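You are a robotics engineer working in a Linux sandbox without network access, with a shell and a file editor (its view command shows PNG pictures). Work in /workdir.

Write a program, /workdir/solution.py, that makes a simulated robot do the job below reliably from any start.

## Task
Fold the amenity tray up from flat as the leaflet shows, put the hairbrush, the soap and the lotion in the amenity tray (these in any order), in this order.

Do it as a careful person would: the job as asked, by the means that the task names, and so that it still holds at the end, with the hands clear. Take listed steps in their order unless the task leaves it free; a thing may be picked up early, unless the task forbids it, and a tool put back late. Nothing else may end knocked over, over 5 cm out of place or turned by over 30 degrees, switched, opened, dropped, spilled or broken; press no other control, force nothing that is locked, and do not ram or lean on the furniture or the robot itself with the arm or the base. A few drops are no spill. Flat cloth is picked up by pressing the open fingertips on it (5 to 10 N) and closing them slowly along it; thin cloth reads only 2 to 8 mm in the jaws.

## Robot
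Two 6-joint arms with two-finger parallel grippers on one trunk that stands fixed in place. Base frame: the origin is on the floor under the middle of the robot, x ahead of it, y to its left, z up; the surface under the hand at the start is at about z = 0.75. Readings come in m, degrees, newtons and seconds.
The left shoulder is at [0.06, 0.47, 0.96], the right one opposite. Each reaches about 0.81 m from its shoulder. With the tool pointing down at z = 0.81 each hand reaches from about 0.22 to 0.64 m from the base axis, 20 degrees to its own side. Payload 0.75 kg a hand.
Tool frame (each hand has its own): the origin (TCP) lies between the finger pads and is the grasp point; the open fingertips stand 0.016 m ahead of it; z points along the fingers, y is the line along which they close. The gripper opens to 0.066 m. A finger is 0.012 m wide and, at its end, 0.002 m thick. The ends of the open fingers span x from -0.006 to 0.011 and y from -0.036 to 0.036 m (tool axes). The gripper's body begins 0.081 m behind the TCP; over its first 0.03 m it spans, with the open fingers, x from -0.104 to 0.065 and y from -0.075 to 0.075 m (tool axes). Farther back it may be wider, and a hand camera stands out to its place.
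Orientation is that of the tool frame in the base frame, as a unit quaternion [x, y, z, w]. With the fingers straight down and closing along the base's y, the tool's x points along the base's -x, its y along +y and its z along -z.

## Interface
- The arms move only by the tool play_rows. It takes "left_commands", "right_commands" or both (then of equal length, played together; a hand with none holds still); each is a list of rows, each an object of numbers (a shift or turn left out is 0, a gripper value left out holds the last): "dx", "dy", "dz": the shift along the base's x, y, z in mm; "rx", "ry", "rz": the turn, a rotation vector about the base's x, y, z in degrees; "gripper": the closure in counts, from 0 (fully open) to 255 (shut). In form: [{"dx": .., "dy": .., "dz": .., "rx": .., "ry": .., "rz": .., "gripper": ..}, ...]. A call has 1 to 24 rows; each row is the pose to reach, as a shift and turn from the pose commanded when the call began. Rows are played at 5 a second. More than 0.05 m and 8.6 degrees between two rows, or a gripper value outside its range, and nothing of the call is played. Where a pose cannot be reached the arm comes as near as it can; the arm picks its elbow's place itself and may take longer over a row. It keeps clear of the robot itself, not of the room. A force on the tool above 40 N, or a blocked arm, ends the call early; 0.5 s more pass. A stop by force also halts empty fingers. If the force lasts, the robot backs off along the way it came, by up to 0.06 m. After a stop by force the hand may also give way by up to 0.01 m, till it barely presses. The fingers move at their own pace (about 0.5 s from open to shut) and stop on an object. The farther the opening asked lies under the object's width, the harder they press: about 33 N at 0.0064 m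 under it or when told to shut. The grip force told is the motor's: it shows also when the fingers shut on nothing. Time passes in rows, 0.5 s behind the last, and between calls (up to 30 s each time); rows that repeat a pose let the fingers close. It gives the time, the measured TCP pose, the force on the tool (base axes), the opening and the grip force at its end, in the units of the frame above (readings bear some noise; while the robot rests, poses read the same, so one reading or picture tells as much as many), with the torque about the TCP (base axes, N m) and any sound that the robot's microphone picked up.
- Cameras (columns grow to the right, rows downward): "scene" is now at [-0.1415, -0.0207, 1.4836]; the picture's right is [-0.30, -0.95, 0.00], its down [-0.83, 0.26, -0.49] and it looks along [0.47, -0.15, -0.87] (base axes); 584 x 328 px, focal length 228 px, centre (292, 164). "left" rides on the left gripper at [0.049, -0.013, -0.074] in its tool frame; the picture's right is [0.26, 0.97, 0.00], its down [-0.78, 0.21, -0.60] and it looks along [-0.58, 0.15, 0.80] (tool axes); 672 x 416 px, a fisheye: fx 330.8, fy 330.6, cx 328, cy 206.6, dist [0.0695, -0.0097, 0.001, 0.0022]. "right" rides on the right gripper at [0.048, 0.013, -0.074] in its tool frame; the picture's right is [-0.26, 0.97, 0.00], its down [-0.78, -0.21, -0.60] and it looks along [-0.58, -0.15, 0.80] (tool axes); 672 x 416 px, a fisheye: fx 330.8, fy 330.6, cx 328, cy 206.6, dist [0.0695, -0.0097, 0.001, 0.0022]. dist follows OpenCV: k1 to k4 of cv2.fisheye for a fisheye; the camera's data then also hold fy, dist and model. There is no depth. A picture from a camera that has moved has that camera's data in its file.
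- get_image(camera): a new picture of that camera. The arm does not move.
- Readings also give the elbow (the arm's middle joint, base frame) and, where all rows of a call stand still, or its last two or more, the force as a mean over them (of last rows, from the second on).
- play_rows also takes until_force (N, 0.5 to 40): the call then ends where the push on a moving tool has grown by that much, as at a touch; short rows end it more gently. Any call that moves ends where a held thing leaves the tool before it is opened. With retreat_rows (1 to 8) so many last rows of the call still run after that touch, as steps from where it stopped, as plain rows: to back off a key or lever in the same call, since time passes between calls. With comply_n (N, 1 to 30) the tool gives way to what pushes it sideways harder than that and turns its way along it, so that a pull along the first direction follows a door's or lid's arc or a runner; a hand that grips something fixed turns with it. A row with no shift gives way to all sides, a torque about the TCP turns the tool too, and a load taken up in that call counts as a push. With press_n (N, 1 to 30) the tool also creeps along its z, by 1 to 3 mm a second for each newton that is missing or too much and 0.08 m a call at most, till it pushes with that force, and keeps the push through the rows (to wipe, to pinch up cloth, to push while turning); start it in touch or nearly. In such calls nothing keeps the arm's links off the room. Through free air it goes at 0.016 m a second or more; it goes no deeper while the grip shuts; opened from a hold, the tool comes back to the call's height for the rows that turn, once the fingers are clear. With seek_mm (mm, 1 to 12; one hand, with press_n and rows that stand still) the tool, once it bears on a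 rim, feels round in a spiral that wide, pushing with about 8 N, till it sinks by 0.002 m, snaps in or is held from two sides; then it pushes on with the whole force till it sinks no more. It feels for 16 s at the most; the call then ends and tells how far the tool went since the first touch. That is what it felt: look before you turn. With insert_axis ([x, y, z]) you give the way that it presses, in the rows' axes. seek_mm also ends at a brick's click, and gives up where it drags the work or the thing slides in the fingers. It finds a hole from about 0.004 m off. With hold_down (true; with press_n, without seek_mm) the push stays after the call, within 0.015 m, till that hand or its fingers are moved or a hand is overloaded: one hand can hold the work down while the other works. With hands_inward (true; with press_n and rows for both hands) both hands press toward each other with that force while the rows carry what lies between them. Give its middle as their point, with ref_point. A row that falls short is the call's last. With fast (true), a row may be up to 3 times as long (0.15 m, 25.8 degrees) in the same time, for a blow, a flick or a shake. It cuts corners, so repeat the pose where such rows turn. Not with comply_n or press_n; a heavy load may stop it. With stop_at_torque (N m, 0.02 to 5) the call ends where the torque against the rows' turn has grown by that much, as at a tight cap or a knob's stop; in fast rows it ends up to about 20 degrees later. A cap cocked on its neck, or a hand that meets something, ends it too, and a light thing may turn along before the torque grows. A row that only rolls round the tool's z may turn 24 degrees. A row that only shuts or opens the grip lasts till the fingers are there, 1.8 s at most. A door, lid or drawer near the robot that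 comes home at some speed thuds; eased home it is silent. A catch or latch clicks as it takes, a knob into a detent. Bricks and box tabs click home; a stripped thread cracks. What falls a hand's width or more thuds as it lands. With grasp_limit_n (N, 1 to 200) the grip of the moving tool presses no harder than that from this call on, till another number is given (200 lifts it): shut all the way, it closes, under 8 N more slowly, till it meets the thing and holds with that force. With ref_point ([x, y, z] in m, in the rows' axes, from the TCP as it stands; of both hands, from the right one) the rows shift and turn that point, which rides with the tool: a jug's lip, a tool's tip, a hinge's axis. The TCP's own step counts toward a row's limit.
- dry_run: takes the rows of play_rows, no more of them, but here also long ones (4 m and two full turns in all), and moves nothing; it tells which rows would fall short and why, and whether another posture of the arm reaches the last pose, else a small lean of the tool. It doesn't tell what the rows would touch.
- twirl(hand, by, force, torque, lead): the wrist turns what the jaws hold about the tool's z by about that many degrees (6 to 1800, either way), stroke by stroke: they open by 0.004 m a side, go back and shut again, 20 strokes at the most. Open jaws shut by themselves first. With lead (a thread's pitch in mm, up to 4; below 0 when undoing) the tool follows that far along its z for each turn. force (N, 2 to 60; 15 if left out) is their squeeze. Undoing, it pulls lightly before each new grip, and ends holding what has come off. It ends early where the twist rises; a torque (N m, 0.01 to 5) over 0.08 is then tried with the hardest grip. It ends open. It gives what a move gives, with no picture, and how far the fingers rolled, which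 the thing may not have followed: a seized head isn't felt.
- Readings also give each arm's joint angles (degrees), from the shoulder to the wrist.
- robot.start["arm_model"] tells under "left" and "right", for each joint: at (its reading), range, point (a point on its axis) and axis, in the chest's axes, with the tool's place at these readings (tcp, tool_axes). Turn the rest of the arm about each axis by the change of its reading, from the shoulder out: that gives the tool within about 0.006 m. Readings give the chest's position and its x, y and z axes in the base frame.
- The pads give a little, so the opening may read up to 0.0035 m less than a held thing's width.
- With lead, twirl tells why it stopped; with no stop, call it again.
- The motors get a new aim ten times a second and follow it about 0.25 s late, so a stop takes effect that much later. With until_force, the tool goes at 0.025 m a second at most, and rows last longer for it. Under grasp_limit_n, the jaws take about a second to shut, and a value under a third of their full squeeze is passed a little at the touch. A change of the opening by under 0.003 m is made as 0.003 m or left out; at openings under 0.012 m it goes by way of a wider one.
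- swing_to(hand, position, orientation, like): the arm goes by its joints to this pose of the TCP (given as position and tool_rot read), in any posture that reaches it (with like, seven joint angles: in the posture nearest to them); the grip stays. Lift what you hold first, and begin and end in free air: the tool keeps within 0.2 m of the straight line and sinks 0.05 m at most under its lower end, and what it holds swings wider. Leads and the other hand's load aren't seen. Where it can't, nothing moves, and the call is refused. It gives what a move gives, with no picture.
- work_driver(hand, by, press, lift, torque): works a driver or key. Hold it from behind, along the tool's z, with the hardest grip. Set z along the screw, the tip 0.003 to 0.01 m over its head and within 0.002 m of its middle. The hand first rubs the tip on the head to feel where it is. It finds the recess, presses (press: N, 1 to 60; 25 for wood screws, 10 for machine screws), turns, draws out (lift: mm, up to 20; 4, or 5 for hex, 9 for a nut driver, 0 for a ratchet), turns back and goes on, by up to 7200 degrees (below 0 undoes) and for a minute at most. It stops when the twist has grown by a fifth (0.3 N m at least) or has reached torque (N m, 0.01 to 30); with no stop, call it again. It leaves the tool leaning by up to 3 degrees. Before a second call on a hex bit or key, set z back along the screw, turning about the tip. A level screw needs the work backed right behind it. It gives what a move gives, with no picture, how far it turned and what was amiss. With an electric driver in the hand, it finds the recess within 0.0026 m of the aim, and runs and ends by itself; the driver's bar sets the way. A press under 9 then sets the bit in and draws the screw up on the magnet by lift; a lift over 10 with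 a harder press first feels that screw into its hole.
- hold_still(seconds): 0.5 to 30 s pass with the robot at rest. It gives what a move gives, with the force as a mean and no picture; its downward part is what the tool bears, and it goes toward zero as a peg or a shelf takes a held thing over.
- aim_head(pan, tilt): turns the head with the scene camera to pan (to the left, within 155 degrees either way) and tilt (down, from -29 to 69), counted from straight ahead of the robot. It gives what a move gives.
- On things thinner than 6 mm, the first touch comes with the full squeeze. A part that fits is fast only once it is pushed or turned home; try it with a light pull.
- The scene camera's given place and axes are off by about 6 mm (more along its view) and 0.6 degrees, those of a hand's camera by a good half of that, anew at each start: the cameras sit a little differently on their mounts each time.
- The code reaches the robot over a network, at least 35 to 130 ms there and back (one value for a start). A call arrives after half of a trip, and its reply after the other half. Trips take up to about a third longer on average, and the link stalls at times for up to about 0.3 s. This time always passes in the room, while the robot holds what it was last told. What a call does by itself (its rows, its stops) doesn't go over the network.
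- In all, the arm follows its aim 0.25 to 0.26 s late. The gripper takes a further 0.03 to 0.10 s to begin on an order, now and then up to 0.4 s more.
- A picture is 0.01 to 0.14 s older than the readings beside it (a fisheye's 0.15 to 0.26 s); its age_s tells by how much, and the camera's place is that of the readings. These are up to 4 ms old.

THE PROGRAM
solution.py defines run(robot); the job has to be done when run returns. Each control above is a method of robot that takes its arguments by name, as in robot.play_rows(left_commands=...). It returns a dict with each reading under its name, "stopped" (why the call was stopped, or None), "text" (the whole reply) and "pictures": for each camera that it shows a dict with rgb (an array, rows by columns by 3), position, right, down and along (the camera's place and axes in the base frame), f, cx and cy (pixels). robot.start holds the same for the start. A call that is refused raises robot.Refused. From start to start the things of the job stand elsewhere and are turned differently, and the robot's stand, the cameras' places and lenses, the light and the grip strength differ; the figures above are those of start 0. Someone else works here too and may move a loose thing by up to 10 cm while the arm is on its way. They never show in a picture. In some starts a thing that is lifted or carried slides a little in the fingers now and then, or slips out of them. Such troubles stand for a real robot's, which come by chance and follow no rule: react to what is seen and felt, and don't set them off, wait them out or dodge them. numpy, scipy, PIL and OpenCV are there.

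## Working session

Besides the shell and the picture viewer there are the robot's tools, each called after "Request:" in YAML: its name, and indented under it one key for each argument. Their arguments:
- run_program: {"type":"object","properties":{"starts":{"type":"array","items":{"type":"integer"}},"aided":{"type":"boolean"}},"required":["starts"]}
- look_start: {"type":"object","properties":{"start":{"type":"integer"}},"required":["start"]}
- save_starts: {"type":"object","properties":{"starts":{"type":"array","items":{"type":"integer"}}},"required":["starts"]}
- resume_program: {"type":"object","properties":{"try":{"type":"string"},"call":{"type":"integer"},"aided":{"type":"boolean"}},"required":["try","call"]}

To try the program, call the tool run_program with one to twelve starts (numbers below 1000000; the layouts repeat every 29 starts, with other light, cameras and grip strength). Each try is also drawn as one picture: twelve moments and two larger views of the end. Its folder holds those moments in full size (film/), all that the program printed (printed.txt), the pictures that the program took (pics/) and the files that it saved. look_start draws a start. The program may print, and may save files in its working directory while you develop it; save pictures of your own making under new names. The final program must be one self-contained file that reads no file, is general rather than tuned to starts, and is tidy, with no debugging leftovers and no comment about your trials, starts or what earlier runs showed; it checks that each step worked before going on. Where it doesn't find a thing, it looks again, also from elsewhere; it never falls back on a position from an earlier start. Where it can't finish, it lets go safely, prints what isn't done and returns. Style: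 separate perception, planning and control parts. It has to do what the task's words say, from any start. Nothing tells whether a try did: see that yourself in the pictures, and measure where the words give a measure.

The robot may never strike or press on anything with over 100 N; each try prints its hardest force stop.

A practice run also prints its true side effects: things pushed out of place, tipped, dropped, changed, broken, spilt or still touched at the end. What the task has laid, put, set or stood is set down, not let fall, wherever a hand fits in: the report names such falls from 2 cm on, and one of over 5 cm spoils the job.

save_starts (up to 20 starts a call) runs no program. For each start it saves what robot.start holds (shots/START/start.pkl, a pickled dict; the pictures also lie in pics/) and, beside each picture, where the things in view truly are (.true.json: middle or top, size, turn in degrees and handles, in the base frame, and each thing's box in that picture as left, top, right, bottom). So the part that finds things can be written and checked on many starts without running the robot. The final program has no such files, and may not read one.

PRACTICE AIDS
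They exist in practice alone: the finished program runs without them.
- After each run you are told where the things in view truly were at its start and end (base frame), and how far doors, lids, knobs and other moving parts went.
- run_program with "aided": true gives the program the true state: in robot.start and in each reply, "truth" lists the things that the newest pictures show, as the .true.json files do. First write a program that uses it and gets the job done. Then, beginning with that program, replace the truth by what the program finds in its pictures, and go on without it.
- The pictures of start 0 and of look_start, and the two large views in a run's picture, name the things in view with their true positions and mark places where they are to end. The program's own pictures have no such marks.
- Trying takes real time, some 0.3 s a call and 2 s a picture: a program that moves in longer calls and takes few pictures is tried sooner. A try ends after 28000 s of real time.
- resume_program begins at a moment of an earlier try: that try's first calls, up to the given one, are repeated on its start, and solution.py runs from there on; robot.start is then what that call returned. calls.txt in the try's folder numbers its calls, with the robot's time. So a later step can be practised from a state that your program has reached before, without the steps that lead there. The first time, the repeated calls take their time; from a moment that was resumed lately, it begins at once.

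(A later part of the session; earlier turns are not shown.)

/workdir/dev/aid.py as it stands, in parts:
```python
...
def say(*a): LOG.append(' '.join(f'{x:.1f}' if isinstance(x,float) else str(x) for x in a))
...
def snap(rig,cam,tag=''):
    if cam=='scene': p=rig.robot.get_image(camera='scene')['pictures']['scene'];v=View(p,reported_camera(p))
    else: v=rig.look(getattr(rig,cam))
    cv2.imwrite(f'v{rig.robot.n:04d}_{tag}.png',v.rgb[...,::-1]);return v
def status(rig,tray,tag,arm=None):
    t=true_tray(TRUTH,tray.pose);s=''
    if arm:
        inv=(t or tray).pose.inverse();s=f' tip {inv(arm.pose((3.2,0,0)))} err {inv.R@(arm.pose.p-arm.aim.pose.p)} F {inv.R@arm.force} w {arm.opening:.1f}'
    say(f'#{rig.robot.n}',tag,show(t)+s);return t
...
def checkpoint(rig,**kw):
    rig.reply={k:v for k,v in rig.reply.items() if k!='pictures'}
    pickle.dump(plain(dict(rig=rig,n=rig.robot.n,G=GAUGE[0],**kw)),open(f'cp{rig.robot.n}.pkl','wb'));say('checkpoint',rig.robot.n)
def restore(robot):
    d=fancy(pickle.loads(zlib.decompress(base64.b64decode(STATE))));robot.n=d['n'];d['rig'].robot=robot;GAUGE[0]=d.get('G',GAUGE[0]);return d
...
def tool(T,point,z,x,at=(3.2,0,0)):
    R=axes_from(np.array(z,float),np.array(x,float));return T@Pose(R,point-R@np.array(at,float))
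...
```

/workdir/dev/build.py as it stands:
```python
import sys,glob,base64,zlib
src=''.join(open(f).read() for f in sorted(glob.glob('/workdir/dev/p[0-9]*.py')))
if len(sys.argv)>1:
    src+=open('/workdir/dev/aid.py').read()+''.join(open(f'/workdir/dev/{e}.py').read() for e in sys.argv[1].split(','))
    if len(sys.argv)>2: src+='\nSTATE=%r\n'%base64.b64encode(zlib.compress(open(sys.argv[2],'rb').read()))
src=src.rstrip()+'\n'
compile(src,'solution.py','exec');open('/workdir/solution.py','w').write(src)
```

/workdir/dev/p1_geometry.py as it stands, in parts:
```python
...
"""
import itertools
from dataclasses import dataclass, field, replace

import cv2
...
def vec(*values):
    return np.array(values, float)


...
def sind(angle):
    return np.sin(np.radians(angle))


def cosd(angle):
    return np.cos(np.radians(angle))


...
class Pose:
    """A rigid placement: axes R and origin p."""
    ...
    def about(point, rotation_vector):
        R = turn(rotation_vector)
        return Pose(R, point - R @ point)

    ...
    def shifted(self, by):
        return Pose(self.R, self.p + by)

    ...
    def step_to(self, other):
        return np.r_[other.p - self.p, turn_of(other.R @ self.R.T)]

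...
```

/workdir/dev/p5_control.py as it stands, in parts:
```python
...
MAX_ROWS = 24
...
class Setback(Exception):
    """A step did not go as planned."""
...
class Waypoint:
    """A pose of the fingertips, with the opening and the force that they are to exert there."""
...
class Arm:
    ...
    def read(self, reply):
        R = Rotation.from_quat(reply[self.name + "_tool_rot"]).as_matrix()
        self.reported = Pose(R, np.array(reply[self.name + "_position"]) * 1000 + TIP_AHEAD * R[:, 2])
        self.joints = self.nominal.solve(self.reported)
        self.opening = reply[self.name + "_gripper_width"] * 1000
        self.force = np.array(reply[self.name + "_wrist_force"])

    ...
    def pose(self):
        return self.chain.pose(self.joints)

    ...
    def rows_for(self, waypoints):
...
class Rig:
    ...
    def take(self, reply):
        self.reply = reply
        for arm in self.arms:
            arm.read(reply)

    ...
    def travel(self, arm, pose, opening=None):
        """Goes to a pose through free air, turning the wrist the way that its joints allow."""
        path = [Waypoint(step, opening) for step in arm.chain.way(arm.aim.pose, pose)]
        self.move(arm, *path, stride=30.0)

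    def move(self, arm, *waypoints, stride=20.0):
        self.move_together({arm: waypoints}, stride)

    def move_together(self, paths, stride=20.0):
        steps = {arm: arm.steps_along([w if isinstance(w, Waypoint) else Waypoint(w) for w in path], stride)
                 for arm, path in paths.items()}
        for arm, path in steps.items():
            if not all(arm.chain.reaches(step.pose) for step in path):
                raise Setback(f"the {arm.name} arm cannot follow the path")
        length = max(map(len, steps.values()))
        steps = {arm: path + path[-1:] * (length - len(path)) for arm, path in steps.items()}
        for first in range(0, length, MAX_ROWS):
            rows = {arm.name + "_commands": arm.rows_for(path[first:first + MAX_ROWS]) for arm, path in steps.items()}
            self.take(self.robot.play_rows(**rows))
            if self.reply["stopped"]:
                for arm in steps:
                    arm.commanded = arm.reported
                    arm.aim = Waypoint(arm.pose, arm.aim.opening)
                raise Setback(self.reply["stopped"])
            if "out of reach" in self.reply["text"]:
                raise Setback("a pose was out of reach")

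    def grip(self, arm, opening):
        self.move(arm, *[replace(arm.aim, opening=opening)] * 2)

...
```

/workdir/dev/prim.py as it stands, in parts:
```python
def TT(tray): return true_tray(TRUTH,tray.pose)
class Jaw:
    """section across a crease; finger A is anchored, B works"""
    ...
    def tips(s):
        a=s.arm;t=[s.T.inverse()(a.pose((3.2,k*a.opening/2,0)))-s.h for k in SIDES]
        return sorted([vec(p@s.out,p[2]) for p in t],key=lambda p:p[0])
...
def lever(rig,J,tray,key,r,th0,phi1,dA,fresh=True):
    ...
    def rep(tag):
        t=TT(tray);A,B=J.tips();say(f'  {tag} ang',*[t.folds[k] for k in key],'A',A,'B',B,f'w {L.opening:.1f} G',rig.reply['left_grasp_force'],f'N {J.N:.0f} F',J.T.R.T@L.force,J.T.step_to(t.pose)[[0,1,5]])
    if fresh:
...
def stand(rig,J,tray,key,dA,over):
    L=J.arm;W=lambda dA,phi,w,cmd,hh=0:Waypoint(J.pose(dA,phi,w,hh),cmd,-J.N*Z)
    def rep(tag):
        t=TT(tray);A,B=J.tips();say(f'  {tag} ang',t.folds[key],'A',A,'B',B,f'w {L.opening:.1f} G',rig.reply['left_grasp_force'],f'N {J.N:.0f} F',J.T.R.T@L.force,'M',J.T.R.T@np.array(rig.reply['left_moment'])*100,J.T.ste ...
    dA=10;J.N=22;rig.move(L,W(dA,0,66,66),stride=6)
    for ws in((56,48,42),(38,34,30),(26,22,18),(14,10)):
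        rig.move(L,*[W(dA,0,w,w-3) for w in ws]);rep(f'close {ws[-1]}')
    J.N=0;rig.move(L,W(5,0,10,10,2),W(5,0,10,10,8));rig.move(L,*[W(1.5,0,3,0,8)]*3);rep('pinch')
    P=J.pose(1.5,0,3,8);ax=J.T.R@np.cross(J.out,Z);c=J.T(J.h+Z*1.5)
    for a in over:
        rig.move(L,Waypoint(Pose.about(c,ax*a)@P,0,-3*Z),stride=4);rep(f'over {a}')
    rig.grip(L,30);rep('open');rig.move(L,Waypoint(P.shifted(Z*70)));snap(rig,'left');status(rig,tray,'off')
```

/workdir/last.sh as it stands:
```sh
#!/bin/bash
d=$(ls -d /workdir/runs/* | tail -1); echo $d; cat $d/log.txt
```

```bash
cd /workdir; cat > dev/x12.py <<'E'
def experiment(robot):
    d=restore(robot);rig,tray=d['rig'],d['tray'];L=rig.left;side=-1
    snap(rig,'left')
    key=('wall',side);J=Jaw(L,TT(tray).pose,Y*side*59+X*20,Y*side,X)
    def rep(tag):
        t=TT(tray);A,B=J.tips();say(f'  {tag} ang',t.folds[key],'A',A,'B',B,f'w {L.opening:.1f} G',rig.reply['left_grasp_force'],f'F',J.T.R.T@L.force,J.T.step_to(t.pose)[[0,1,5]],t.tilt)
    P=J.pose(1.5,0,3,10);ax=J.T.R@np.cross(J.out,Z);c=J.T(J.h+Z*1.5);at=0
    def go(a):
        nonlocal at
        rig.move(L,*[Waypoint(Pose.about(c,ax*b)@P,0,-3*Z) for b in np.linspace(at,a,int(abs(a-at)/5)+2)[1:]],stride=5);rep(f'over {a}');at=a
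    for a,hold in((35,0),(35,25),(44,0),(44,25)):
        go(a)
        if hold: rig.take(rig.robot.hold_still(seconds=hold));rep('held')
        go(0);go(-25);rig.grip(L,30);rep('open');rig.take(rig.robot.hold_still(seconds=5));rep('5s');rig.grip(L,0)
    rig.grip(L,40);rig.move(L,Waypoint(L.aim.pose.shifted(-L.aim.pose.R[:,2]*70)));snap(rig,'left');status(rig,tray,'off');checkpoint(rig,tray=tray)
E
python3 dev/build.py prim,x12 runs/025_start22/cp116.pkl; cat runs/025_start22/calls.txt | sed -n 114,118p
```

```text
114 193.1 s play_rows
115 198.9 s play_rows
116 199.0 s get_image
117 200.5 s play_rows
118 202.2 s play_rows
```

Request:
resume_program:
  try: "025_start22"
  call: 116
  aided: true

```text
start 22: the program ran to its end; ended at 314 s after 30 calls; force stops 0; side effects: none; picture: runs/026_start22/film.png
truly, at the start (base frame, m): amenity tray middle [0.337, 0.013, 0.751], turned 85.0 degrees; hairbrush middle [0.303, -0.313, 0.768], turned -116.0 degrees; amenity tray inside top [0.333, 0.013, 0.753], turned 85.0 degrees; soap middle [0.395, -0.314, 0.769], turned -116.0 degrees; lotion middle [0.355, -0.394, 0.795], turned -116.0 degrees; amenity tray front wall middle [0.42, 0.006, 0.751], turned to -0.0 degrees (shut 90.0, open 0.0); amenity tray back wall middle [0.255, 0.02, 0.751], turned to -0.0 degrees (shut 90.0, open 0.0); amenity tray right outer wall middle [0.347, 0.135, 0.751], turned to 0.0 degrees (shut 90.0, open 0.0); amenity tray left outer wall middle [0.328, -0.109, 0.751], turned to 0.0 degrees (shut 90.0, open 0.0); amenity tray right front ear middle [0.429, 0.127, 0.751], turned to 0.0 degrees (shut 90.0, open 0.0); amenity tray right wall top middle [0.349, 0.162, 0.751], turned to -0.0 degrees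 (shut 90.0, open 0.0); amenity tray left front ear middle [0.409, -0.114, 0.751], turned to -0.0 degrees (shut 90.0, open 0.0); amenity tray right back ear middle [0.266, 0.14, 0.751], turned to -0.0 degrees (shut 90.0, open 0.0); amenity tray left wall top middle [0.325, -0.136, 0.751], turned to -0.0 degrees (shut 90.0, open 0.0); amenity tray left back ear middle [0.246, -0.101, 0.751], turned to 0.0 degrees (shut 90.0, open 0.0); toiletries board middle [0.346, -0.334, 0.754], turned -116.0 degrees
truly, at the end (base frame, m): amenity tray middle [0.315, 0.146, 0.751], turned 89.0 degrees; hairbrush middle [0.303, -0.313, 0.768], turned -116.0 degrees; amenity tray inside top [0.311, 0.146, 0.753], turned 89.0 degrees; soap middle [0.395, -0.314, 0.769], turned -116.0 degrees; lotion middle [0.355, -0.394, 0.795], turned -116.0 degrees; amenity tray front wall middle [0.383, 0.144, 0.774], turned to 66.5 degrees (shut 90.0, open 0.0); amenity tray right front ear middle [0.386, 0.265, 0.772], turned to -0.2 degrees (shut 90.0, open 0.0); amenity tray left front ear middle [0.38, 0.024, 0.772], turned to -0.2 degrees (shut 90.0, open 0.0); amenity tray right outer wall middle [0.318, 0.268, 0.752], turned to 0.1 degrees (shut 90.0, open 0.0); amenity tray left outer wall middle [0.312, 0.024, 0.752], turned to 0.2 degrees (shut 90.0, open 0.0); amenity tray right wall top middle [0.319, 0.296, 0.752], turned to 0.1 degrees (shut 90.0, open 0.0); amenity tray back wall middle [0.232, 0.148, 0.752], turned to 0.9 degrees (shut 90.0, open 0.0); amenity tray right inner wall middle [0.319, 0.32, 0.763], turned to 27.8 degrees (shut 90.0, open 0.0); amenity tray left wall top middle [0.311, -0.004, 0.752], turned to -0.0 degrees (shut 90.0, open 0.0); left desk drawer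 middle [0.416, 0.235, 0.628], slid to 0.0 (shut 0.0, open 0.36); amenity tray right back ear middle [0.236, 0.269, 0.752], turned to 0.3 degrees (shut 90.0, open 0.0)
truly, parts that move: amenity tray front wall turns from 90 (shut) to 0 (open) degrees: -0 at the start, -0 to 132.7 on the way, 66.5 at the end; amenity tray back wall turns from 90 (shut) to 0 (open) degrees: -0 at the start, -0 to 3.1 on the way, 0.9 at the end; amenity tray right outer wall turns from 90 (shut) to 0 (open) degrees: 0 at the start, 0 to 0.7 on the way, 0.1 at the end; amenity tray left outer wall turns from 90 (shut) to 0 (open) degrees: 0 at the start, 0 to 0.6 on the way, 0.2 at the end; amenity tray right front ear turns from 90 (shut) to 0 (open) degrees: 0 at the start, -0.2 to 0 on the way, -0.2 at the end; amenity tray right wall top turns from 90 (shut) to 0 (open) degrees: -0 at the start, -0 to 0.1 on the way, 0.1 at the end; amenity tray left front ear turns from 90 (shut) to 0 (open) degrees: -0 at the start, -0.2 to -0 on the way, -0.2 at the end; amenity tray right back ear turns from 90 (shut) to 0 (open) degrees: -0 at the start, -0 to 0.3 on the way, 0.3 at the end
```

```bash
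cd /workdir; ./last.sh
```

```text
/workdir/runs/026_start22
  over 35 ang 112.6 A [-8.6 11.6] B [-5.4 13.8] w 3.9 G 21.0 F [-0.5  0.4  8.4] [-8.9 -0.6 -0.3] 3
  over 0 ang 86.0 A [-3.3 10.6] B [-1.1 10.6] w 2.2 G 21.0 F [2.5 2.8 1.4] [-3.2  1.5 -0.3] 3
  over -25 ang 62.6 A [ 3.3 10.3] B [5.1 9.4] w 2.0 G 20.5 F [3.3 3.6 0.9] [2.2 0.3 0. ] 2
  open ang 59.2 A [-8.9 16.1] B [18.3  3.3] w 30.0 G 0.0 F [3.1 4.  1.9] [2.4 0.4 0. ] 0
  5s ang 59.2 A [-8.  15.9] B [19.2  3.3] w 30.0 G 0.0 F [1.8 2.9 1.1] [2.4 0.4 0. ] 0
  over 35 ang 121.7 A [-8.   8.9] B [-6.2 10.1] w 2.2 G 20.6 F [ 0.1 -0.5  2.5] [-4.5  1.4  0.4] 0
  held ang 123.2 A [-8.2  8.7] B [-6.3  9.9] w 2.2 G 20.5 F [-0.9 -0.   4.3] [-4.6  1.4  0.4] 0
  over 0 ang 88.8 A [-2.2 11.2] B [-0.2 11.2] w 2.0 G 21.1 F [2.7 1.8 0.7] [-2.   3.5 -0.2] 0
  over -25 ang 65.0 A [ 3.5 10.5] B [5.4 9.7] w 2.0 G 21.0 F [2.3 3.2 0.8] [0.5 1.5 0.4] 0
  open ang 64.8 A [-9.  16.1] B [18.2  3.4] w 30.0 G 0.0 F [2.7 4.7 1.7] [0.5 1.4 0.3] 0
  5s ang 64.8 A [-8.3 15.9] B [18.9  3.2] w 30.0 G 0.1 F [1.2 2.7 0. ] [0.5 1.4 0.3] 0
  over 44 ang 131.3 A [-8.8  8.4] B [-7.2  9.9] w 2.2 G 20.8 F [-0.7  0.9  4.4] [-4.2  2.8  0.8] 0
  over 0 ang 89.4 A [-1.8 10.9] B [ 0.2 10.9] w 2.0 G 20.8 F [3.2 3.4 1.7] [-1.5  4.4 -0.1] 0
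  over -25 ang 65.2 A [ 2.9 10.9] B [ 4.7 10.1] w 2.0 G 20.7 F [2.2 4.  2.5] [-0.2  2.8  0.4] 0
  open ang 65.1 A [-9.4 16.6] B [17.8  3.9] w 30.0 G 0.0 F [2.7 4.3 1.4] [0.3 2.7 0.5] 0
  5s ang 65.1 A [-8.5 16.5] B [18.7  3.8] w 30.0 G 0.0 F [0.6 2.6 1.2] [0.3 2.7 0.5] 0
  over 44 ang 131.8 A [-8.2  8.6] B [-6.6 10.1] w 2.2 G 21.3 F [-0.9 -0.6  4.7] [-3.3  4.6  0.7] 0
  held ang 132.7 A [-8.2  8.4] B [-6.7 10. ] w 2.2 G 20.8 F [ 0.3 -0.5  5.8] [-3.2  4.7  0.7] 0
  over 0 ang 89.5 A [-1.8 11.2] B [ 0.2 11.2] w 2.0 G 21.5 F [2.6 2.2 1.5] [-1.6  6.  -0.1] 0
  over -25 ang 67.7 A [ 3.3 11. ] B [ 5.1 10.2] w 2.0 G 20.7 F [2.7 3.6 2.9] [-0.1  4.4  0.3] 2
  open ang 67.6 A [-9.7 15.9] B [17.5  3.3] w 30.0 G 0.0 F [3.5 3.6 0. ] [-0.2  4.2  0.2] 0
  5s ang 67.6 A [-9.3 15.9] B [17.9  3.2] w 30.0 G 0.1 F [1.3 3.1 0.9] [-0.2  4.3  0.2] 0
#146 off [316.6 143.4 88.8] W 1,66 +(e 0,-0 o 0,0,28) -(e nan,-0 o 0,-0,nan)
checkpoint 146
```

```bash
cd /workdir
cat >> dev/prim.py <<'E'
def contact_w(dA,phi,th,r=48.2):
    d=vec(cosd(phi),sind(phi));n=vec(-sind(phi),cosd(phi))
    q=np.linspace(0,r,200)[:,None]*vec(cosd(th),sind(th))+1.5*vec(sind(th),-cosd(th))+vec(dA,-1.5)
    h=q@n;ok=h>=min(0,h.max());return (q@d-0.1*h)[ok].max()
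def stroke(rig,J,tray,key,dA,path,N=22,r=48.2,sq=lambda th:3+th/50,fresh=True,chunk=5):
    """path: list of (theta,phi)"""
    L=J.arm;W=lambda phi,w,cmd,hh=0:Waypoint(J.pose(dA,phi,w,hh),cmd,-J.N*Z)
    def rep(tag):
        t=TT(tray);A,B=J.tips();say(f'  {tag} ang',*[t.folds[k] for k in key],'A',A,'B',B,f'w {L.opening:.1f} G',rig.reply['left_grasp_force'],f'F',J.T.R.T@L.force,J.T.step_to(t.pose)[[0,1,5]],t.tilt)
    phi0=path[0][1];J.N=0
    if fresh: rig.travel(L,J.pose(dA,phi0,66,75),66);snap(rig,'left')
    rig.move(L,W(phi0,66,66,8));rig.move(L,W(phi0,66,66),stride=3);J.N=N;rig.move(L,W(phi0,66,66),stride=8);rep('down')
    pts=[]
    for (a,p),(b,q) in zip(path,path[1:]):
        n=int(max(abs(b-a)/5,abs(q-p)/3))+1;pts+=[(a+(b-a)*k/n,p+(q-p)*k/n) for k in range(1,n+1)]
    w=contact_w(dA,phi0,path[0][0],r);rig.move(L,W(phi0,w,w-sq(0)));rep('shut')
    for i in range(0,len(pts),chunk):
        rig.move(L,*[W(p,w,max(0,w-sq(a))) for a,p in pts[i:i+chunk] for w in [contact_w(dA,p,a,r)]]);a,p=pts[i:i+chunk][-1];rep(f'th {a:.0f} phi {p:.0f} w {contact_w(dA,p,a,r):.1f}')
    w0=L.opening;rig.move(L,*[W(p,w,w+2) for w in np.linspace(w0,64,9)[1:]]);rep('open')
    J.N=0;rig.move(L,W(p,66,66,3),W(phi0,66,66,3));rep('back')
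E
cat > dev/x13.py <<'E'
def experiment(robot):
    d=restore(robot);rig,tray=d['rig'],d['tray'];L=rig.left;side=-1
    snap(rig,'left');key=('wall',side);J=Jaw(L,TT(tray).pose,Y*side*59+X*20,Y*side,X)
    stroke(rig,J,tray,[key],40,[(66,0),(90,25),(120,35),(166,38)])
    rig.move(L,J.pose(40,0,66,80));snap(rig,'left');status(rig,tray,'off');checkpoint(rig,tray=tray)
    side=1;key=('wall',side);J=Jaw(L,TT(tray).pose,Y*side*59+X*20,Y*side,X)
    dA=lever(rig,J,tray,[key],47.5,0,40,15);checkpoint(rig,tray=tray)
E
python3 dev/build.py prim,x13 runs/026_start22/cp146.pkl; python3 dev/dry.py
```

```text
dry ok
```

Request:
resume_program:
  try: "026_start22"
  call: 146
  aided: true

```text
start 22: the program ran to its end; ended at 332 s after 13 calls; force stops 0; side effects: amenity front is still touched; picture: runs/027_start22/film.png
truly, at the start (base frame, m): amenity tray middle [0.337, 0.013, 0.751], turned 85.0 degrees; hairbrush middle [0.303, -0.313, 0.768], turned -116.0 degrees; amenity tray inside top [0.333, 0.013, 0.753], turned 85.0 degrees; soap middle [0.395, -0.314, 0.769], turned -116.0 degrees; lotion middle [0.355, -0.394, 0.795], turned -116.0 degrees; amenity tray front wall middle [0.42, 0.006, 0.751], turned to -0.0 degrees (shut 90.0, open 0.0); amenity tray back wall middle [0.255, 0.02, 0.751], turned to -0.0 degrees (shut 90.0, open 0.0); amenity tray right outer wall middle [0.347, 0.135, 0.751], turned to 0.0 degrees (shut 90.0, open 0.0); amenity tray left outer wall middle [0.328, -0.109, 0.751], turned to 0.0 degrees (shut 90.0, open 0.0); amenity tray right front ear middle [0.429, 0.127, 0.751], turned to 0.0 degrees (shut 90.0, open 0.0); amenity tray right wall top middle [0.349, 0.162, 0.751], turned to -0.0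 degrees (shut 90.0, open 0.0); amenity tray left front ear middle [0.409, -0.114, 0.751], turned to -0.0 degrees (shut 90.0, open 0.0); amenity tray right back ear middle [0.266, 0.14, 0.751], turned to -0.0 degrees (shut 90.0, open 0.0); amenity tray left wall top middle [0.325, -0.136, 0.751], turned to -0.0 degrees (shut 90.0, open 0.0); amenity tray left back ear middle [0.246, -0.101, 0.751], turned to 0.0 degrees (shut 90.0, open 0.0); toiletries board middle [0.346, -0.334, 0.754], turned -116.0 degrees
truly, at the end (base frame, m): amenity tray middle [0.306, 0.146, 0.751], turned 89.0 degrees; hairbrush middle [0.303, -0.313, 0.768], turned -116.0 degrees; amenity tray inside top [0.302, 0.146, 0.753], turned 89.0 degrees; soap middle [0.395, -0.314, 0.769], turned -116.0 degrees; lotion middle [0.355, -0.394, 0.795], turned -116.0 degrees; amenity tray front wall middle [0.348, 0.145, 0.768], turned to 136.8 degrees (shut 90.0, open 0.0); amenity tray right front ear middle [0.353, 0.265, 0.769], turned to -6.0 degrees (shut 90.0, open 0.0); amenity tray right outer wall middle [0.308, 0.268, 0.752], turned to 0.2 degrees (shut 90.0, open 0.0); amenity tray back wall middle [0.223, 0.147, 0.752], turned to 0.9 degrees (shut 90.0, open 0.0); amenity tray right wall top middle [0.309, 0.296, 0.752], turned to 0.1 degrees (shut 90.0, open 0.0); amenity tray left front ear middle [0.348, 0.024, 0.769], turned to -6.0 degrees (shut 90.0, open 0.0); amenity tray left outer wall middle [0.304, 0.023, 0.752], turned to 0.2 degrees (shut 90.0, open 0.0); amenity tray right back ear middle [0.227, 0.268, 0.752], turned to 0.3 degrees (shut 90.0, open 0.0); amenity tray right inner wall middle [0.309, 0.32, 0.763], turned to 27.8 degrees (shut 90.0, open 0.0); amenity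 tray left wall top middle [0.303, -0.004, 0.752], turned to -0.0 degrees (shut 90.0, open 0.0); amenity tray left back ear middle [0.222, 0.027, 0.752], turned to 0.3 degrees (shut 90.0, open 0.0)
truly, parts that move: amenity tray front wall turns from 90 (shut) to 0 (open) degrees: -0 at the start, -0 to 144.1 on the way, 136.8 at the end; amenity tray back wall turns from 90 (shut) to 0 (open) degrees: -0 at the start, -0 to 3.1 on the way, 0.9 at the end; amenity tray right outer wall turns from 90 (shut) to 0 (open) degrees: 0 at the start, 0 to 0.7 on the way, 0.2 at the end; amenity tray left outer wall turns from 90 (shut) to 0 (open) degrees: 0 at the start, 0 to 0.6 on the way, 0.2 at the end; amenity tray right front ear turns from 90 (shut) to 0 (open) degrees: 0 at the start, -14.6 to 0 on the way, -6 at the end; amenity tray right wall top turns from 90 (shut) to 0 (open) degrees: -0 at the start, -0 to 0.1 on the way, 0.1 at the end; amenity tray left front ear turns from 90 (shut) to 0 (open) degrees: -0 at the start, -14.6 to -0 on the way, -6 at the end; amenity tray right back ear turns from 90 (shut) to 0 (open) degrees: -0 at the start, -0 to 0.3 on the way, 0.3 at the end
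```

```bash
cd /workdir; ./last.sh
```

```text
/workdir/runs/027_start22
  down ang 66.5 A [-39.    3.8] B [26.8  3.9] w 65.8 G 0.0 F [ 0.2 -2.3 24.3] [0. 0. 0.] 0
  shut ang 69.7 A [-38.6   3.8] B [15.2  3.6] w 53.8 G 0.0 F [-1.4 -2.2 11.9] [ 0.5 -0.1  0. ] 0
  th 79 phi 14 w 56.6 ang 83.7 A [-38.3   4.1] B [13.4 16.6] w 53.2 G 0.1 F [-2.9 -3.5 10.4] [ 0.6 -0.   0.1] 0
  th 94 phi 26 w 52.2 ang 101.8 A [-37.9   4.5] B [ 3.2 24.9] w 45.9 G 0.0 F [-2.  -1.9 12. ] [0.7 0.1 0.1] 0
  th 116 phi 34 w 38.2 ang 124.5 A [-37.    4.9] B [-9.8 22.7] w 32.5 G 0.1 F [ 1.5  0.8 21.9] [0.6 0.1 0.1] 0
  th 138 phi 36 w 27.5 ang 138.3 A [-34.3   5.4] B [-14.9  19.7] w 24.1 G 5.2 F [-0.6 -2.5 19.1] [0.5 0.  0.1] 0
  th 161 phi 38 w 15.3 ang 144.1 A [-27.9   9.4] B [-17.4  17.8] w 13.4 G 9.0 F [-2.8 -7.9 20.5] [-0.   0.1  0.1] 0
  #159 stopped in row 1 (left hand): the held thing left the tool; the commanded pose is now the measured one
ment(Spy(robot))
         ~~~~~~~~~~^^^^^^^^^^^^
  File "solution.py", line 867, in experiment
    stroke(rig,J,tray,[key],40,[(66,0),(90,25),(120,35),(166,38)])
    ~~~~~~^^^^^^^^^^^^^^^^^^^^^^^^^^^^^^^^^^^^^^^^^^^^^^^^^^^^^^^^
  File "solution.py", line 861, in stroke
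    rig.move(L,*[W(p,w,max(0,w-sq(a))) for a,p in pts[i:i+chunk] for w in [contact_w(dA,p,a,r)]]);a,p=pts[i:i+chunk][-1];rep(f'th {a:.0f} phi {p:.0f} w {contact_w(dA,p,a,r):.1f}')
    ~~~~~~~~^^^^^^^^^^^^^^^^^^^^^^^^^^^^^^^^^^^^^^^^^^^^^^^^^^^^^^^^^^^^^^^^^^^^^^^^^^^^^^^^^^^^^
  File "solution.py", line 668, in move
    self.move_together({arm: waypoints}, stride)
    ~~~~~~~~~~~~~~~~~~^^^^^^^^^^^^^^^^^^^^^^^^^^
  File "solution.py", line 685, in move_together
    raise Setback(self.reply["stopped"])
<run_path>.Setback: stopped in row 1 (left hand): the held thing left the tool; the commanded pose is now the measured one
```

```bash
cd /workdir
python3 - <<'E'
s=open('/workdir/dev/p5_control.py').read()
old=s[s.index("        for first in range(0, length, MAX_ROWS):"):s.index("    def grip(self")]
new='''        done = 0
        while done < length:
            rows = {arm.name + "_commands": arm.rows_for(path[done:done + MAX_ROWS]) for arm, path in steps.items()}
            self.take(self.robot.play_rows(**rows))
            stop = self.reply["stopped"]
            if "out of reach" in self.reply["text"]:
                raise Setback("a pose was out of reach")
            if not stop:
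                done += MAX_ROWS
                continue
            for arm in steps:
                arm.commanded = arm.reported
                arm.aim = Waypoint(arm.pose, arm.aim.opening)
            row = re.search(r"row (\\d+)", stop)
            if "left the tool" not in stop or not row:
                raise Setback(stop)
            done += int(row.group(1))

'''
s=s.replace(old,new);open('/workdir/dev/p5_control.py','w').write(s)
s=open('/workdir/dev/p1_geometry.py').read().replace("import itertools\n","import itertools\nimport re\n");open('/workdir/dev/p1_geometry.py','w').write(s)
E
cat > dev/x13.py <<'E'
def experiment(robot):
    d=restore(robot);rig,tray=d['rig'],d['tray'];L=rig.left;side=-1
    snap(rig,'left');key=('wall',side);J=Jaw(L,TT(tray).pose,Y*side*59+X*20,Y*side,X)
    stroke(rig,J,tray,[key],40,[(66,0),(90,22),(120,30),(134,30)],chunk=12)
    rig.move(L,J.pose(40,0,66,80));snap(rig,'left');status(rig,tray,'off');checkpoint(rig,tray=tray)
    side=1;key=('wall',side);J=Jaw(L,TT(tray).pose,Y*side*59+X*20,Y*side,X)
    dA=lever(rig,J,tray,[key],47.5,0,36,15);checkpoint(rig,tray=tray)
    J.T=TT(tray).pose;th=TT(tray).folds[key]
    stroke(rig,J,tray,[key],14,[(th,-3),(th+8,4),(60,30),(100,35)],fresh=False);checkpoint(rig,tray=tray)
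    J.T=TT(tray).pose;th=TT(tray).folds[key]
    stroke(rig,J,tray,[key],62-48*cosd(th)-1.5,[(th,0),(90,22),(120,32),(134,32)],fresh=False,chunk=8)
    rig.move(L,J.pose(40,0,66,80));snap(rig,'left');status(rig,tray,'off');checkpoint(rig,tray=tray)
E
python3 dev/build.py prim,x13 runs/026_start22/cp146.pkl; python3 dev/dry.py
```

```text
dry ok
```

Request:
resume_program:
  try: "026_start22"
  call: 146
  aided: true

```text
start 22: the program ran to its end; ended at 334 s after 15 calls; force stops 0; side effects: none; picture: runs/028_start22/film.png
truly, at the start (base frame, m): amenity tray middle [0.337, 0.013, 0.751], turned 85.0 degrees; hairbrush middle [0.303, -0.313, 0.768], turned -116.0 degrees; amenity tray inside top [0.333, 0.013, 0.753], turned 85.0 degrees; soap middle [0.395, -0.314, 0.769], turned -116.0 degrees; lotion middle [0.355, -0.394, 0.795], turned -116.0 degrees; amenity tray front wall middle [0.42, 0.006, 0.751], turned to -0.0 degrees (shut 90.0, open 0.0); amenity tray back wall middle [0.255, 0.02, 0.751], turned to -0.0 degrees (shut 90.0, open 0.0); amenity tray right outer wall middle [0.347, 0.135, 0.751], turned to 0.0 degrees (shut 90.0, open 0.0); amenity tray left outer wall middle [0.328, -0.109, 0.751], turned to 0.0 degrees (shut 90.0, open 0.0); amenity tray right front ear middle [0.429, 0.127, 0.751], turned to 0.0 degrees (shut 90.0, open 0.0); amenity tray right wall top middle [0.349, 0.162, 0.751], turned to -0.0 degrees (shut 90.0, open 0.0); amenity tray left front ear middle [0.409, -0.114, 0.751], turned to -0.0 degrees (shut 90.0, open 0.0); amenity tray right back ear middle [0.266, 0.14, 0.751], turned to -0.0 degrees (shut 90.0, open 0.0); amenity tray left wall top middle [0.325, -0.136, 0.751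], turned to -0.0 degrees (shut 90.0, open 0.0); amenity tray left back ear middle [0.246, -0.101, 0.751], turned to 0.0 degrees (shut 90.0, open 0.0); toiletries board middle [0.346, -0.334, 0.754], turned -116.0 degrees
truly, at the end (base frame, m): amenity tray middle [0.311, 0.146, 0.751], turned 89.0 degrees; hairbrush middle [0.303, -0.313, 0.768], turned -116.0 degrees; amenity tray inside top [0.307, 0.146, 0.753], turned 89.0 degrees; soap middle [0.395, -0.314, 0.769], turned -116.0 degrees; lotion middle [0.355, -0.394, 0.795], turned -116.0 degrees; amenity tray back wall middle [0.228, 0.148, 0.752], turned to 0.9 degrees (shut 90.0, open 0.0); amenity tray right back ear middle [0.232, 0.269, 0.752], turned to 0.3 degrees (shut 90.0, open 0.0); amenity tray right outer wall middle [0.313, 0.269, 0.752], turned to 0.1 degrees (shut 90.0, open 0.0); amenity tray front wall middle [0.374, 0.145, 0.775], turned to 79.4 degrees (shut 90.0, open 0.0); amenity tray left back ear middle [0.227, 0.027, 0.752], turned to 0.3 degrees (shut 90.0, open 0.0); amenity tray right wall top middle [0.314, 0.296, 0.752], turned to 0.1 degrees (shut 90.0, open 0.0); amenity tray left outer wall middle [0.308, 0.024, 0.752], turned to 0.2 degrees (shut 90.0, open 0.0); amenity tray right front ear middle [0.377, 0.266, 0.774], turned to -1.3 degrees (shut 90.0, open 0.0); amenity tray right inner wall middle [0.314, 0.32, 0.763], turned to 27.8 degrees (shut 90.0, open 0.0); amenity tray left wall top middle [0.308, -0.003, 0.752], turned to -0.0 degrees (shut 90.0, open 0.0); amenity tray left front ear middle [0.372, 0.024, 0.774], turned to -1.3 degrees (shut 90.0, open 0.0)
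truly, parts that move: amenity tray front wall turns from 90 (shut) to 0 (open) degrees: -0 at the start, -0 to 135.1 on the way, 79.4 at the end; amenity tray back wall turns from 90 (shut) to 0 (open) degrees: -0 at the start, -0 to 0.9 on the way, 0.9 at the end; amenity tray right outer wall turns from 90 (shut) to 0 (open) degrees: 0 at the start, 0 to 0.1 on the way, 0.1 at the end; amenity tray left outer wall turns from 90 (shut) to 0 (open) degrees: 0 at the start, 0 to 0.2 on the way, 0.2 at the end; amenity tray right front ear turns from 90 (shut) to 0 (open) degrees: 0 at the start, -1.5 to 0 on the way, -1.3 at the end; amenity tray right wall top turns from 90 (shut) to 0 (open) degrees: -0 at the start, -0 to 0.1 on the way, 0.1 at the end; amenity tray left front ear turns from 90 (shut) to 0 (open) degrees: -0 at the start, -1.5 to -0 on the way, -1.3 at the end; amenity tray right back ear turns from 90 (shut) to 0 (open) degrees: -0 at the start, -0 to 0.3 on the way, 0.3 at the end
```

```bash
cd /workdir; ./last.sh
```

```text
/workdir/runs/028_start22
  down ang 66.5 A [-39.2   3.7] B [26.6  3.6] w 65.8 G 0.1 F [ 2.4  0.4 23.1] [0. 0. 0.] 0
  shut ang 69.5 A [-38.8   3.6] B [15.   3.4] w 53.8 G 0.4 F [-1.1 -2.6 11.9] [ 0.5 -0.1  0. ] 0
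  th 107 phi 27 w 41.7 ang 112.3 A [-37.2   4.5] B [-4.6 20.7] w 36.4 G 0.0 F [-1.9 -2.7 10.6] [-1.   0.3  0.1] 0
  th 134 phi 30 w 30.1 ang 135.1 A [-36.6   4.7] B [-13.3  18.1] w 26.9 G 6.0 F [-0.5  0.1 20.6] [-1.   0.4  0.2] 0
  open ang 79.4 A [-39.4   4.6] B [15.9 36.9] w 64.1 G 0.0 F [ 1.2  1.6 13.1] [-3.6  0.3  0.3] 0
  back ang 79.4 A [-38.8   6. ] B [27.   6.3] w 65.8 G 0.0 F [1.9 3.  1.1] [-3.8  0.4  0.3] 0
#159 off [312.7 143.8 89.1] W 1,79 +(e 0,-1 o 0,0,28) -(e 0,-1 o 0,-0,nan)
checkpoint 159
  #161 left hand out of reach, approached as far as the arm can: row 3 (row 3: the arm would meet the robot's body; short by 0.017 m and 0.0 degrees)
Traceback (most recent call last):
  File "solution.py", line 778, in run
    try: experiment(Spy(robot))
         ~~~~~~~~~~^^^^^^^^^^^^
  File "solution.py", line 878, in experiment
    dA=lever(rig,J,tray,[key],47.5,0,36,15);checkpoint(rig,tray=tray)
  File "solution.py", line 828, in lever
    rig.travel(L,J.pose(dA,phi0,66,75),66);rig.move(L,J.pose(dA,phi0,66,8));rig.move(L,J.pose(dA,phi0,66),stride=3);snap(rig,'left')
                                           ~~~~~~~~^^^^^^^^^^^^^^^^^^^^^^^^
  File "solution.py", line 669, in move
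    self.move_together({arm: waypoints}, stride)
    ~~~~~~~~~~~~~~~~~~^^^^^^^^^^^^^^^^^^^^^^^^^^
  File "solution.py", line 685, in move_together
    raise Setback("a pose was out of reach")
<run_path>.Setback: a pose was out of reach
```

```bash
cd /workdir
cat > dev/x14.py <<'E'
def experiment(robot):
    d=restore(robot);rig,tray=d['rig'],d['tray'];L=rig.left
    snap(rig,'left');T=TT(tray).pose
    P=lambda y,z:tool(T,vec(0,y,z),-Z,Y)
    rig.travel(L,P(-35,80),66);rig.move(L,P(-35,8),P(-125,8),P(-110,12),P(-110,90),stride=12);snap(rig,'left');status(rig,tray,'pushed');checkpoint(rig,tray=tray)
    side=1;key=('wall',side);J=Jaw(L,TT(tray).pose,Y*side*59+X*20,Y*side,X)
    dA=lever(rig,J,tray,[key],47.5,0,36,15);checkpoint(rig,tray=tray)
    J.T=TT(tray).pose;th=TT(tray).folds[key]
    stroke(rig,J,tray,[key],14,[(th,-3),(th+8,4),(60,30),(100,35)],fresh=False);checkpoint(rig,tray=tray)
    for k in range(2):
        J.T=TT(tray).pose;th=TT(tray).folds[key]
        stroke(rig,J,tray,[key],min(40,62-48*cosd(th)-1.5),[(th,0),(90,22),(120,32),(134,32)],fresh=False,chunk=12);checkpoint(rig,tray=tray)
    rig.move(L,J.pose(40,0,66,80));snap(rig,'left');status(rig,tray,'off');checkpoint(rig,tray=tray)
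E
python3 dev/build.py prim,x14 runs/028_start22/cp159.pkl; python3 dev/dry.py
```

```text
dry ok
```

Request:
resume_program:
  try: "028_start22"
  call: 159
  aided: true

```text
start 22: the program ran to its end; ended at 362 s after 18 calls; force stops 1, the hardest at 42 N; side effects: amenity is still touched; picture: runs/029_start22/film.png
truly, at the start (base frame, m): amenity tray middle [0.337, 0.013, 0.751], turned 85.0 degrees; hairbrush middle [0.303, -0.313, 0.768], turned -116.0 degrees; amenity tray inside top [0.333, 0.013, 0.753], turned 85.0 degrees; soap middle [0.395, -0.314, 0.769], turned -116.0 degrees; lotion middle [0.355, -0.394, 0.795], turned -116.0 degrees; amenity tray front wall middle [0.42, 0.006, 0.751], turned to -0.0 degrees (shut 90.0, open 0.0); amenity tray back wall middle [0.255, 0.02, 0.751], turned to -0.0 degrees (shut 90.0, open 0.0); amenity tray right outer wall middle [0.347, 0.135, 0.751], turned to 0.0 degrees (shut 90.0, open 0.0); amenity tray left outer wall middle [0.328, -0.109, 0.751], turned to 0.0 degrees (shut 90.0, open 0.0); amenity tray right front ear middle [0.429, 0.127, 0.751], turned to 0.0 degrees (shut 90.0, open 0.0); amenity tray right wall top middle [0.349, 0.162, 0.751], turned to -0.0 degrees (shut 90.0, open 0.0); amenity tray left front ear middle [0.409, -0.114, 0.751], turned to -0.0 degrees (shut 90.0, open 0.0); amenity tray right back ear middle [0.266, 0.14, 0.751], turned to -0.0 degrees (shut 90.0, open 0.0); amenity tray left wall top middle [0.325, -0.136, 0.751], turned to -0.0 degrees (shut 90.0, open 0.0); amenity tray left back ear middle [0.246, -0.101, 0.751], turned to 0.0 degrees (shut 90.0, open 0.0); toiletries board middle [0.346, -0.334, 0.754], turned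 -116.0 degrees
truly, at the end (base frame, m): amenity tray middle [0.377, 0.144, 0.751], turned 89.0 degrees; hairbrush middle [0.303, -0.313, 0.768], turned -116.0 degrees; amenity tray inside top [0.373, 0.145, 0.753], turned 89.0 degrees; soap middle [0.395, -0.314, 0.769], turned -116.0 degrees; lotion middle [0.355, -0.394, 0.795], turned -116.0 degrees; amenity tray back wall middle [0.295, 0.146, 0.759], turned to 17.4 degrees (shut 90.0, open 0.0); amenity tray right back ear middle [0.299, 0.267, 0.758], turned to 0.3 degrees (shut 90.0, open 0.0); amenity tray right outer wall middle [0.38, 0.267, 0.752], turned to 0.0 degrees (shut 90.0, open 0.0); amenity tray front wall middle [0.444, 0.143, 0.774], turned to 70.1 degrees (shut 90.0, open 0.0); amenity tray left back ear middle [0.294, 0.026, 0.758], turned to 0.3 degrees (shut 90.0, open 0.0); amenity tray right wall top middle [0.38, 0.294, 0.752], turned to 0.1 degrees (shut 90.0, open 0.0); amenity tray left outer wall middle [0.374, 0.022, 0.752], turned to 0.0 degrees (shut 90.0, open 0.0); amenity tray right front ear middle [0.447, 0.264, 0.773], turned to -1.3 degrees (shut 90.0, open 0.0); amenity tray right inner wall middle [0.381, 0.318, 0.763], turned to 27.7 degrees (shut 90.0, open 0.0); amenity tray left wall top middle [0.374, -0.005, 0.752], turned to 0.0 degrees (shut 90.0, open 0.0); amenity tray left front ear middle [0.441, 0.022, 0.773], turned to -1.3 degrees (shut 90.0, open 0.0)
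truly, parts that move: amenity tray front wall turns from 90 (shut) to 0 (open) degrees: -0 at the start, -0 to 135.1 on the way, 70.1 at the end; amenity tray back wall turns from 90 (shut) to 0 (open) degrees: -0 at the start, -0 to 44.9 on the way, 17.4 at the end; amenity tray right outer wall turns from 90 (shut) to 0 (open) degrees: 0 at the start, 0 to 0.1 on the way, 0 at the end; amenity tray left outer wall turns from 90 (shut) to 0 (open) degrees: 0 at the start, 0 to 0.2 on the way, 0 at the end; amenity tray right front ear turns from 90 (shut) to 0 (open) degrees: 0 at the start, -1.5 to 0 on the way, -1.3 at the end; amenity tray right wall top turns from 90 (shut) to 0 (open) degrees: -0 at the start, -0 to 0.1 on the way, 0.1 at the end; amenity tray left front ear turns from 90 (shut) to 0 (open) degrees: -0 at the start, -1.5 to -0 on the way, -1.3 at the end; amenity tray right back ear turns from 90 (shut) to 0 (open) degrees: -0 at the start, -0 to 0.3 on the way, 0.3 at the end
```

```bash
cd /workdir; ./last.sh
```

```text
/workdir/runs/029_start22
#163 pushed [379.1 142.3 89.0] W 1,70 +(e 0,-1 o 0,0,28) -(e 0,-1 o 0,0,nan)
checkpoint 163
  shut ang 0.8 A [-8.8  3.7] B [47.1  1. ] w 56.0 G 5.5 N 36 F [-0.5  0.3 21.4] [-0.3 -0.2  0.1]
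  phi 0 ang 3.7 A [-8.8  3.7] B [46.9  3.3] w 55.7 G 12.1 N 42 F [ 3.   4.3 29.7] [-0.3 -0.2  0.1]
  phi 4 ang 8.1 A [-8.9  3.7] B [46.7  7. ] w 55.7 G 11.7 N 42 F [ 4.9  6.  34.6] [-0.3 -0.2  0.1]
  phi 15 ang 20.9 A [-8.9  4.1] B [44.3 17.4] w 54.9 G 10.5 N 42 F [ 5.9  7.2 34.4] [-0.2 -0.2  0.1]
  phi 25 ang 33.1 A [-9.   4.3] B [40.  26.6] w 53.8 G 8.3 N 33 F [ 6.8  6.7 30.6] [-0.3 -0.2  0.1]
  phi 36 ang 44.9 A [-9.5  4.6] B [33.6 34.5] w 52.4 G 5.7 N 33 F [ 8.5  7.5 33. ] [-0.3 -0.2  0.1]
  #177 stops so far: 1, the hardest at 42 N | stopped in row 1 (left hand): the force on the tool passed its limit at 42 N (the readings are from after the stop); the commanded pose is now the measured one
Traceback (most recent call last):
  File "solution.py", line 778, in run
    try: experiment(Spy(robot))
         ~~~~~~~~~~^^^^^^^^^^^^
  File "solution.py", line 878, in experiment
    dA=lever(rig,J,tray,[key],47.5,0,36,15);checkpoint(rig,tray=tray)
  File "solution.py", line 838, in lever
    w=width(phi1);rig.move(L,W(dA,phi1,w+2,w+3),stride=30);J.N=5;rig.move(L,W(dA,phi1,w+6,w+6),W(dA,phi1,66,66))
                  ~~~~~~~~^^^^^^^^^^^^^^^^^^^^^^^^^^^^^^^^
  File "solution.py", line 669, in move
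    self.move_together({arm: waypoints}, stride)
    ~~~~~~~~~~~~~~~~~~^^^^^^^^^^^^^^^^^^^^^^^^^^
  File "solution.py", line 694, in move_together
    raise Setback(stop)
<run_path>.Setback: stopped in row 1 (left hand): the force on the tool passed its limit at 42 N (the readings are from after the stop); the commanded pose is now the measured one
```

```bash
cd /workdir
cat >> dev/prim.py <<'E'
def first(rig,J,tray,key,path,r=48.2,fresh=True,chunk=6):
    L=J.arm;dA=15;W=lambda phi,w,cmd,hh=0:Waypoint(J.pose(dA,phi,w,hh),cmd,-J.N*Z)
    def rep(tag):
        t=TT(tray);A,B=J.tips();say(f'  {tag} ang',*[t.folds[k] for k in key],'A',A,'B',B,f'w {L.opening:.1f} G',rig.reply['left_grasp_force'],f'N {J.N:.0f} F',J.T.R.T@L.force,J.T.step_to(t.pose)[[0,1,5]],t.tilt)
    phi0=-3;J.N=0
    if fresh: rig.travel(L,J.pose(dA,phi0,66,75),66);snap(rig,'left')
    rig.move(L,W(phi0,66,66,8));rig.move(L,W(phi0,66,66),stride=3);J.N=27;rig.move(L,W(phi0,66,66),stride=10)
    w=r+dA;rig.move(L,W(phi0,w,w-4));J.N=36;dA-=2;rig.move(L,W(phi0,w-2,w-9));rep('shut')
    dA=L.opening-r+0.7;cmd=L.opening-6.5;rows=[]
    pts=[]
    for (a,p),(b,q) in zip(path,path[1:]):
        n=int(max(abs(b-a)/5,abs(q-p)/2.5))+1;pts+=[(a+(b-a)*k/n,p+(q-p)*k/n) for k in range(1,n+1)]
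    for i in range(0,len(pts),chunk):
        rows=[]
        for a,p in pts[i:i+chunk]:
            J.N=np.interp(p,[-3,0,14,26],[38,41,41,22]);w=contact_w(dA,p,a,r)-0.7;rows.append(W(p,w,max(0,min(cmd,w-3.5))))
        rig.move(L,*rows);rep(f'th {a:.0f} phi {p:.0f} w {w:.1f}')
    J.N=16;w0=L.opening;rig.move(L,*[W(p,w,w+2) for w in np.linspace(w0,64,7)[1:]]);rep('open')
    J.N=0;rig.move(L,W(p,66,66,3),W(0,66,66,3));rep('back')
E
cat > dev/x14.py <<'E'
def experiment(robot):
    d=restore(robot);rig,tray=d['rig'],d['tray'];L=rig.left
    snap(rig,'left')
    side=1;key=('wall',side);J=Jaw(L,TT(tray).pose,Y*side*59+X*20,Y*side,X)
    first(rig,J,tray,[key],[(0,-3),(43,34),(100,34)]);checkpoint(rig,tray=tray)
    for k in range(2):
        J.T=TT(tray).pose;th=TT(tray).folds[key]
        if th>65: break
        stroke(rig,J,tray,[key],min(40,62-48*cosd(th)-1.5),[(th,0),(90,22),(120,34),(134,36)],fresh=False,chunk=12,N=20);checkpoint(rig,tray=tray)
    rig.move(L,J.pose(40,0,66,80));snap(rig,'left');status(rig,tray,'off');checkpoint(rig,tray=tray)
E
python3 dev/build.py prim,x14 runs/029_start22/cp163.pkl; python3 dev/dry.py
```

```text
dry ok
```

Request:
resume_program:
  try: "029_start22"
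  call: 163
  aided: true

```text
start 22: the program ran to its end; ended at 379 s after 23 calls; force stops 1, the hardest at 40 N; side effects: amenity back is still touched; picture: runs/030_start22/film.png
truly, at the start (base frame, m): amenity tray middle [0.337, 0.013, 0.751], turned 85.0 degrees; hairbrush middle [0.303, -0.313, 0.768], turned -116.0 degrees; amenity tray inside top [0.333, 0.013, 0.753], turned 85.0 degrees; soap middle [0.395, -0.314, 0.769], turned -116.0 degrees; lotion middle [0.355, -0.394, 0.795], turned -116.0 degrees; amenity tray front wall middle [0.42, 0.006, 0.751], turned to -0.0 degrees (shut 90.0, open 0.0); amenity tray back wall middle [0.255, 0.02, 0.751], turned to -0.0 degrees (shut 90.0, open 0.0); amenity tray right outer wall middle [0.347, 0.135, 0.751], turned to 0.0 degrees (shut 90.0, open 0.0); amenity tray left outer wall middle [0.328, -0.109, 0.751], turned to 0.0 degrees (shut 90.0, open 0.0); amenity tray right front ear middle [0.429, 0.127, 0.751], turned to 0.0 degrees (shut 90.0, open 0.0); amenity tray right wall top middle [0.349, 0.162, 0.751], turned to -0.0 degrees (shut 90.0, open 0.0); amenity tray left front ear middle [0.409, -0.114, 0.751], turned to -0.0 degrees (shut 90.0, open 0.0); amenity tray right back ear middle [0.266, 0.14, 0.751], turned to -0.0 degrees (shut 90.0, open 0.0); amenity tray left wall top middle [0.325, -0.136, 0.751], turned to -0.0 degrees (shut 90.0, open 0.0); amenity tray left back ear middle [0.246, -0.101, 0.751], turned to 0.0 degrees (shut 90.0, open 0.0); toiletries board middle [0.346, -0.334, 0.754], turned -116.0 degrees
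truly, at the end (base frame, m): amenity tray middle [0.411, 0.133, 0.751], turned 88.0 degrees; hairbrush middle [0.303, -0.313, 0.768], turned -116.0 degrees; amenity tray inside top [0.407, 0.133, 0.753], turned 88.0 degrees; soap middle [0.395, -0.314, 0.769], turned -116.0 degrees; lotion middle [0.355, -0.394, 0.795], turned -116.0 degrees; amenity tray back wall middle [0.338, 0.135, 0.771], turned to 53.3 degrees (shut 90.0, open 0.0); amenity tray right back ear middle [0.342, 0.256, 0.77], turned to 0.2 degrees (shut 90.0, open 0.0); amenity tray right outer wall middle [0.415, 0.255, 0.752], turned to 0.4 degrees (shut 90.0, open 0.0); amenity tray front wall middle [0.478, 0.131, 0.774], turned to 70.1 degrees (shut 90.0, open 0.0); amenity tray left back ear middle [0.335, 0.014, 0.77], turned to 0.3 degrees (shut 90.0, open 0.0); amenity tray right wall top middle [0.416, 0.282, 0.752], turned to 0.1 degrees (shut 90.0, open 0.0); amenity tray left outer wall middle [0.407, 0.01, 0.752], turned to 0.3 degrees (shut 90.0, open 0.0); amenity tray right front ear middle [0.482, 0.251, 0.773], turned to -1.2 degrees (shut 90.0, open 0.0); amenity tray right inner wall middle [0.417, 0.307, 0.763], turned to 27.6 degrees (shut 90.0, open 0.0); amenity tray left wall top middle [0.406, -0.017, 0.752], turned to 0.0 degrees (shut 90.0, open 0.0); left desk drawer middle [0.416, 0.235, 0.628], slid to 0.0 (shut 0.0, open 0.36)
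truly, parts that move: amenity tray front wall turns from 90 (shut) to 0 (open) degrees: -0 at the start, -0 to 79.4 on the way, 70.1 at the end; amenity tray back wall turns from 90 (shut) to 0 (open) degrees: -0 at the start, -0 to 53.3 on the way, 53.3 at the end; amenity tray right outer wall turns from 90 (shut) to 0 (open) degrees: 0 at the start, 0 to 2.1 on the way, 0.4 at the end; amenity tray left outer wall turns from 90 (shut) to 0 (open) degrees: 0 at the start, 0 to 2.1 on the way, 0.3 at the end; amenity tray right front ear turns from 90 (shut) to 0 (open) degrees: 0 at the start, -1.3 to 0 on the way, -1.2 at the end; amenity tray right wall top turns from 90 (shut) to 0 (open) degrees: -0 at the start, -0 to 0.1 on the way, 0.1 at the end; amenity tray left front ear turns from 90 (shut) to 0 (open) degrees: -0 at the start, -1.3 to -0 on the way, -1.3 at the end; amenity tray right back ear turns from 90 (shut) to 0 (open) degrees: -0 at the start, -0 to 0.3 on the way, 0.2 at the end
```

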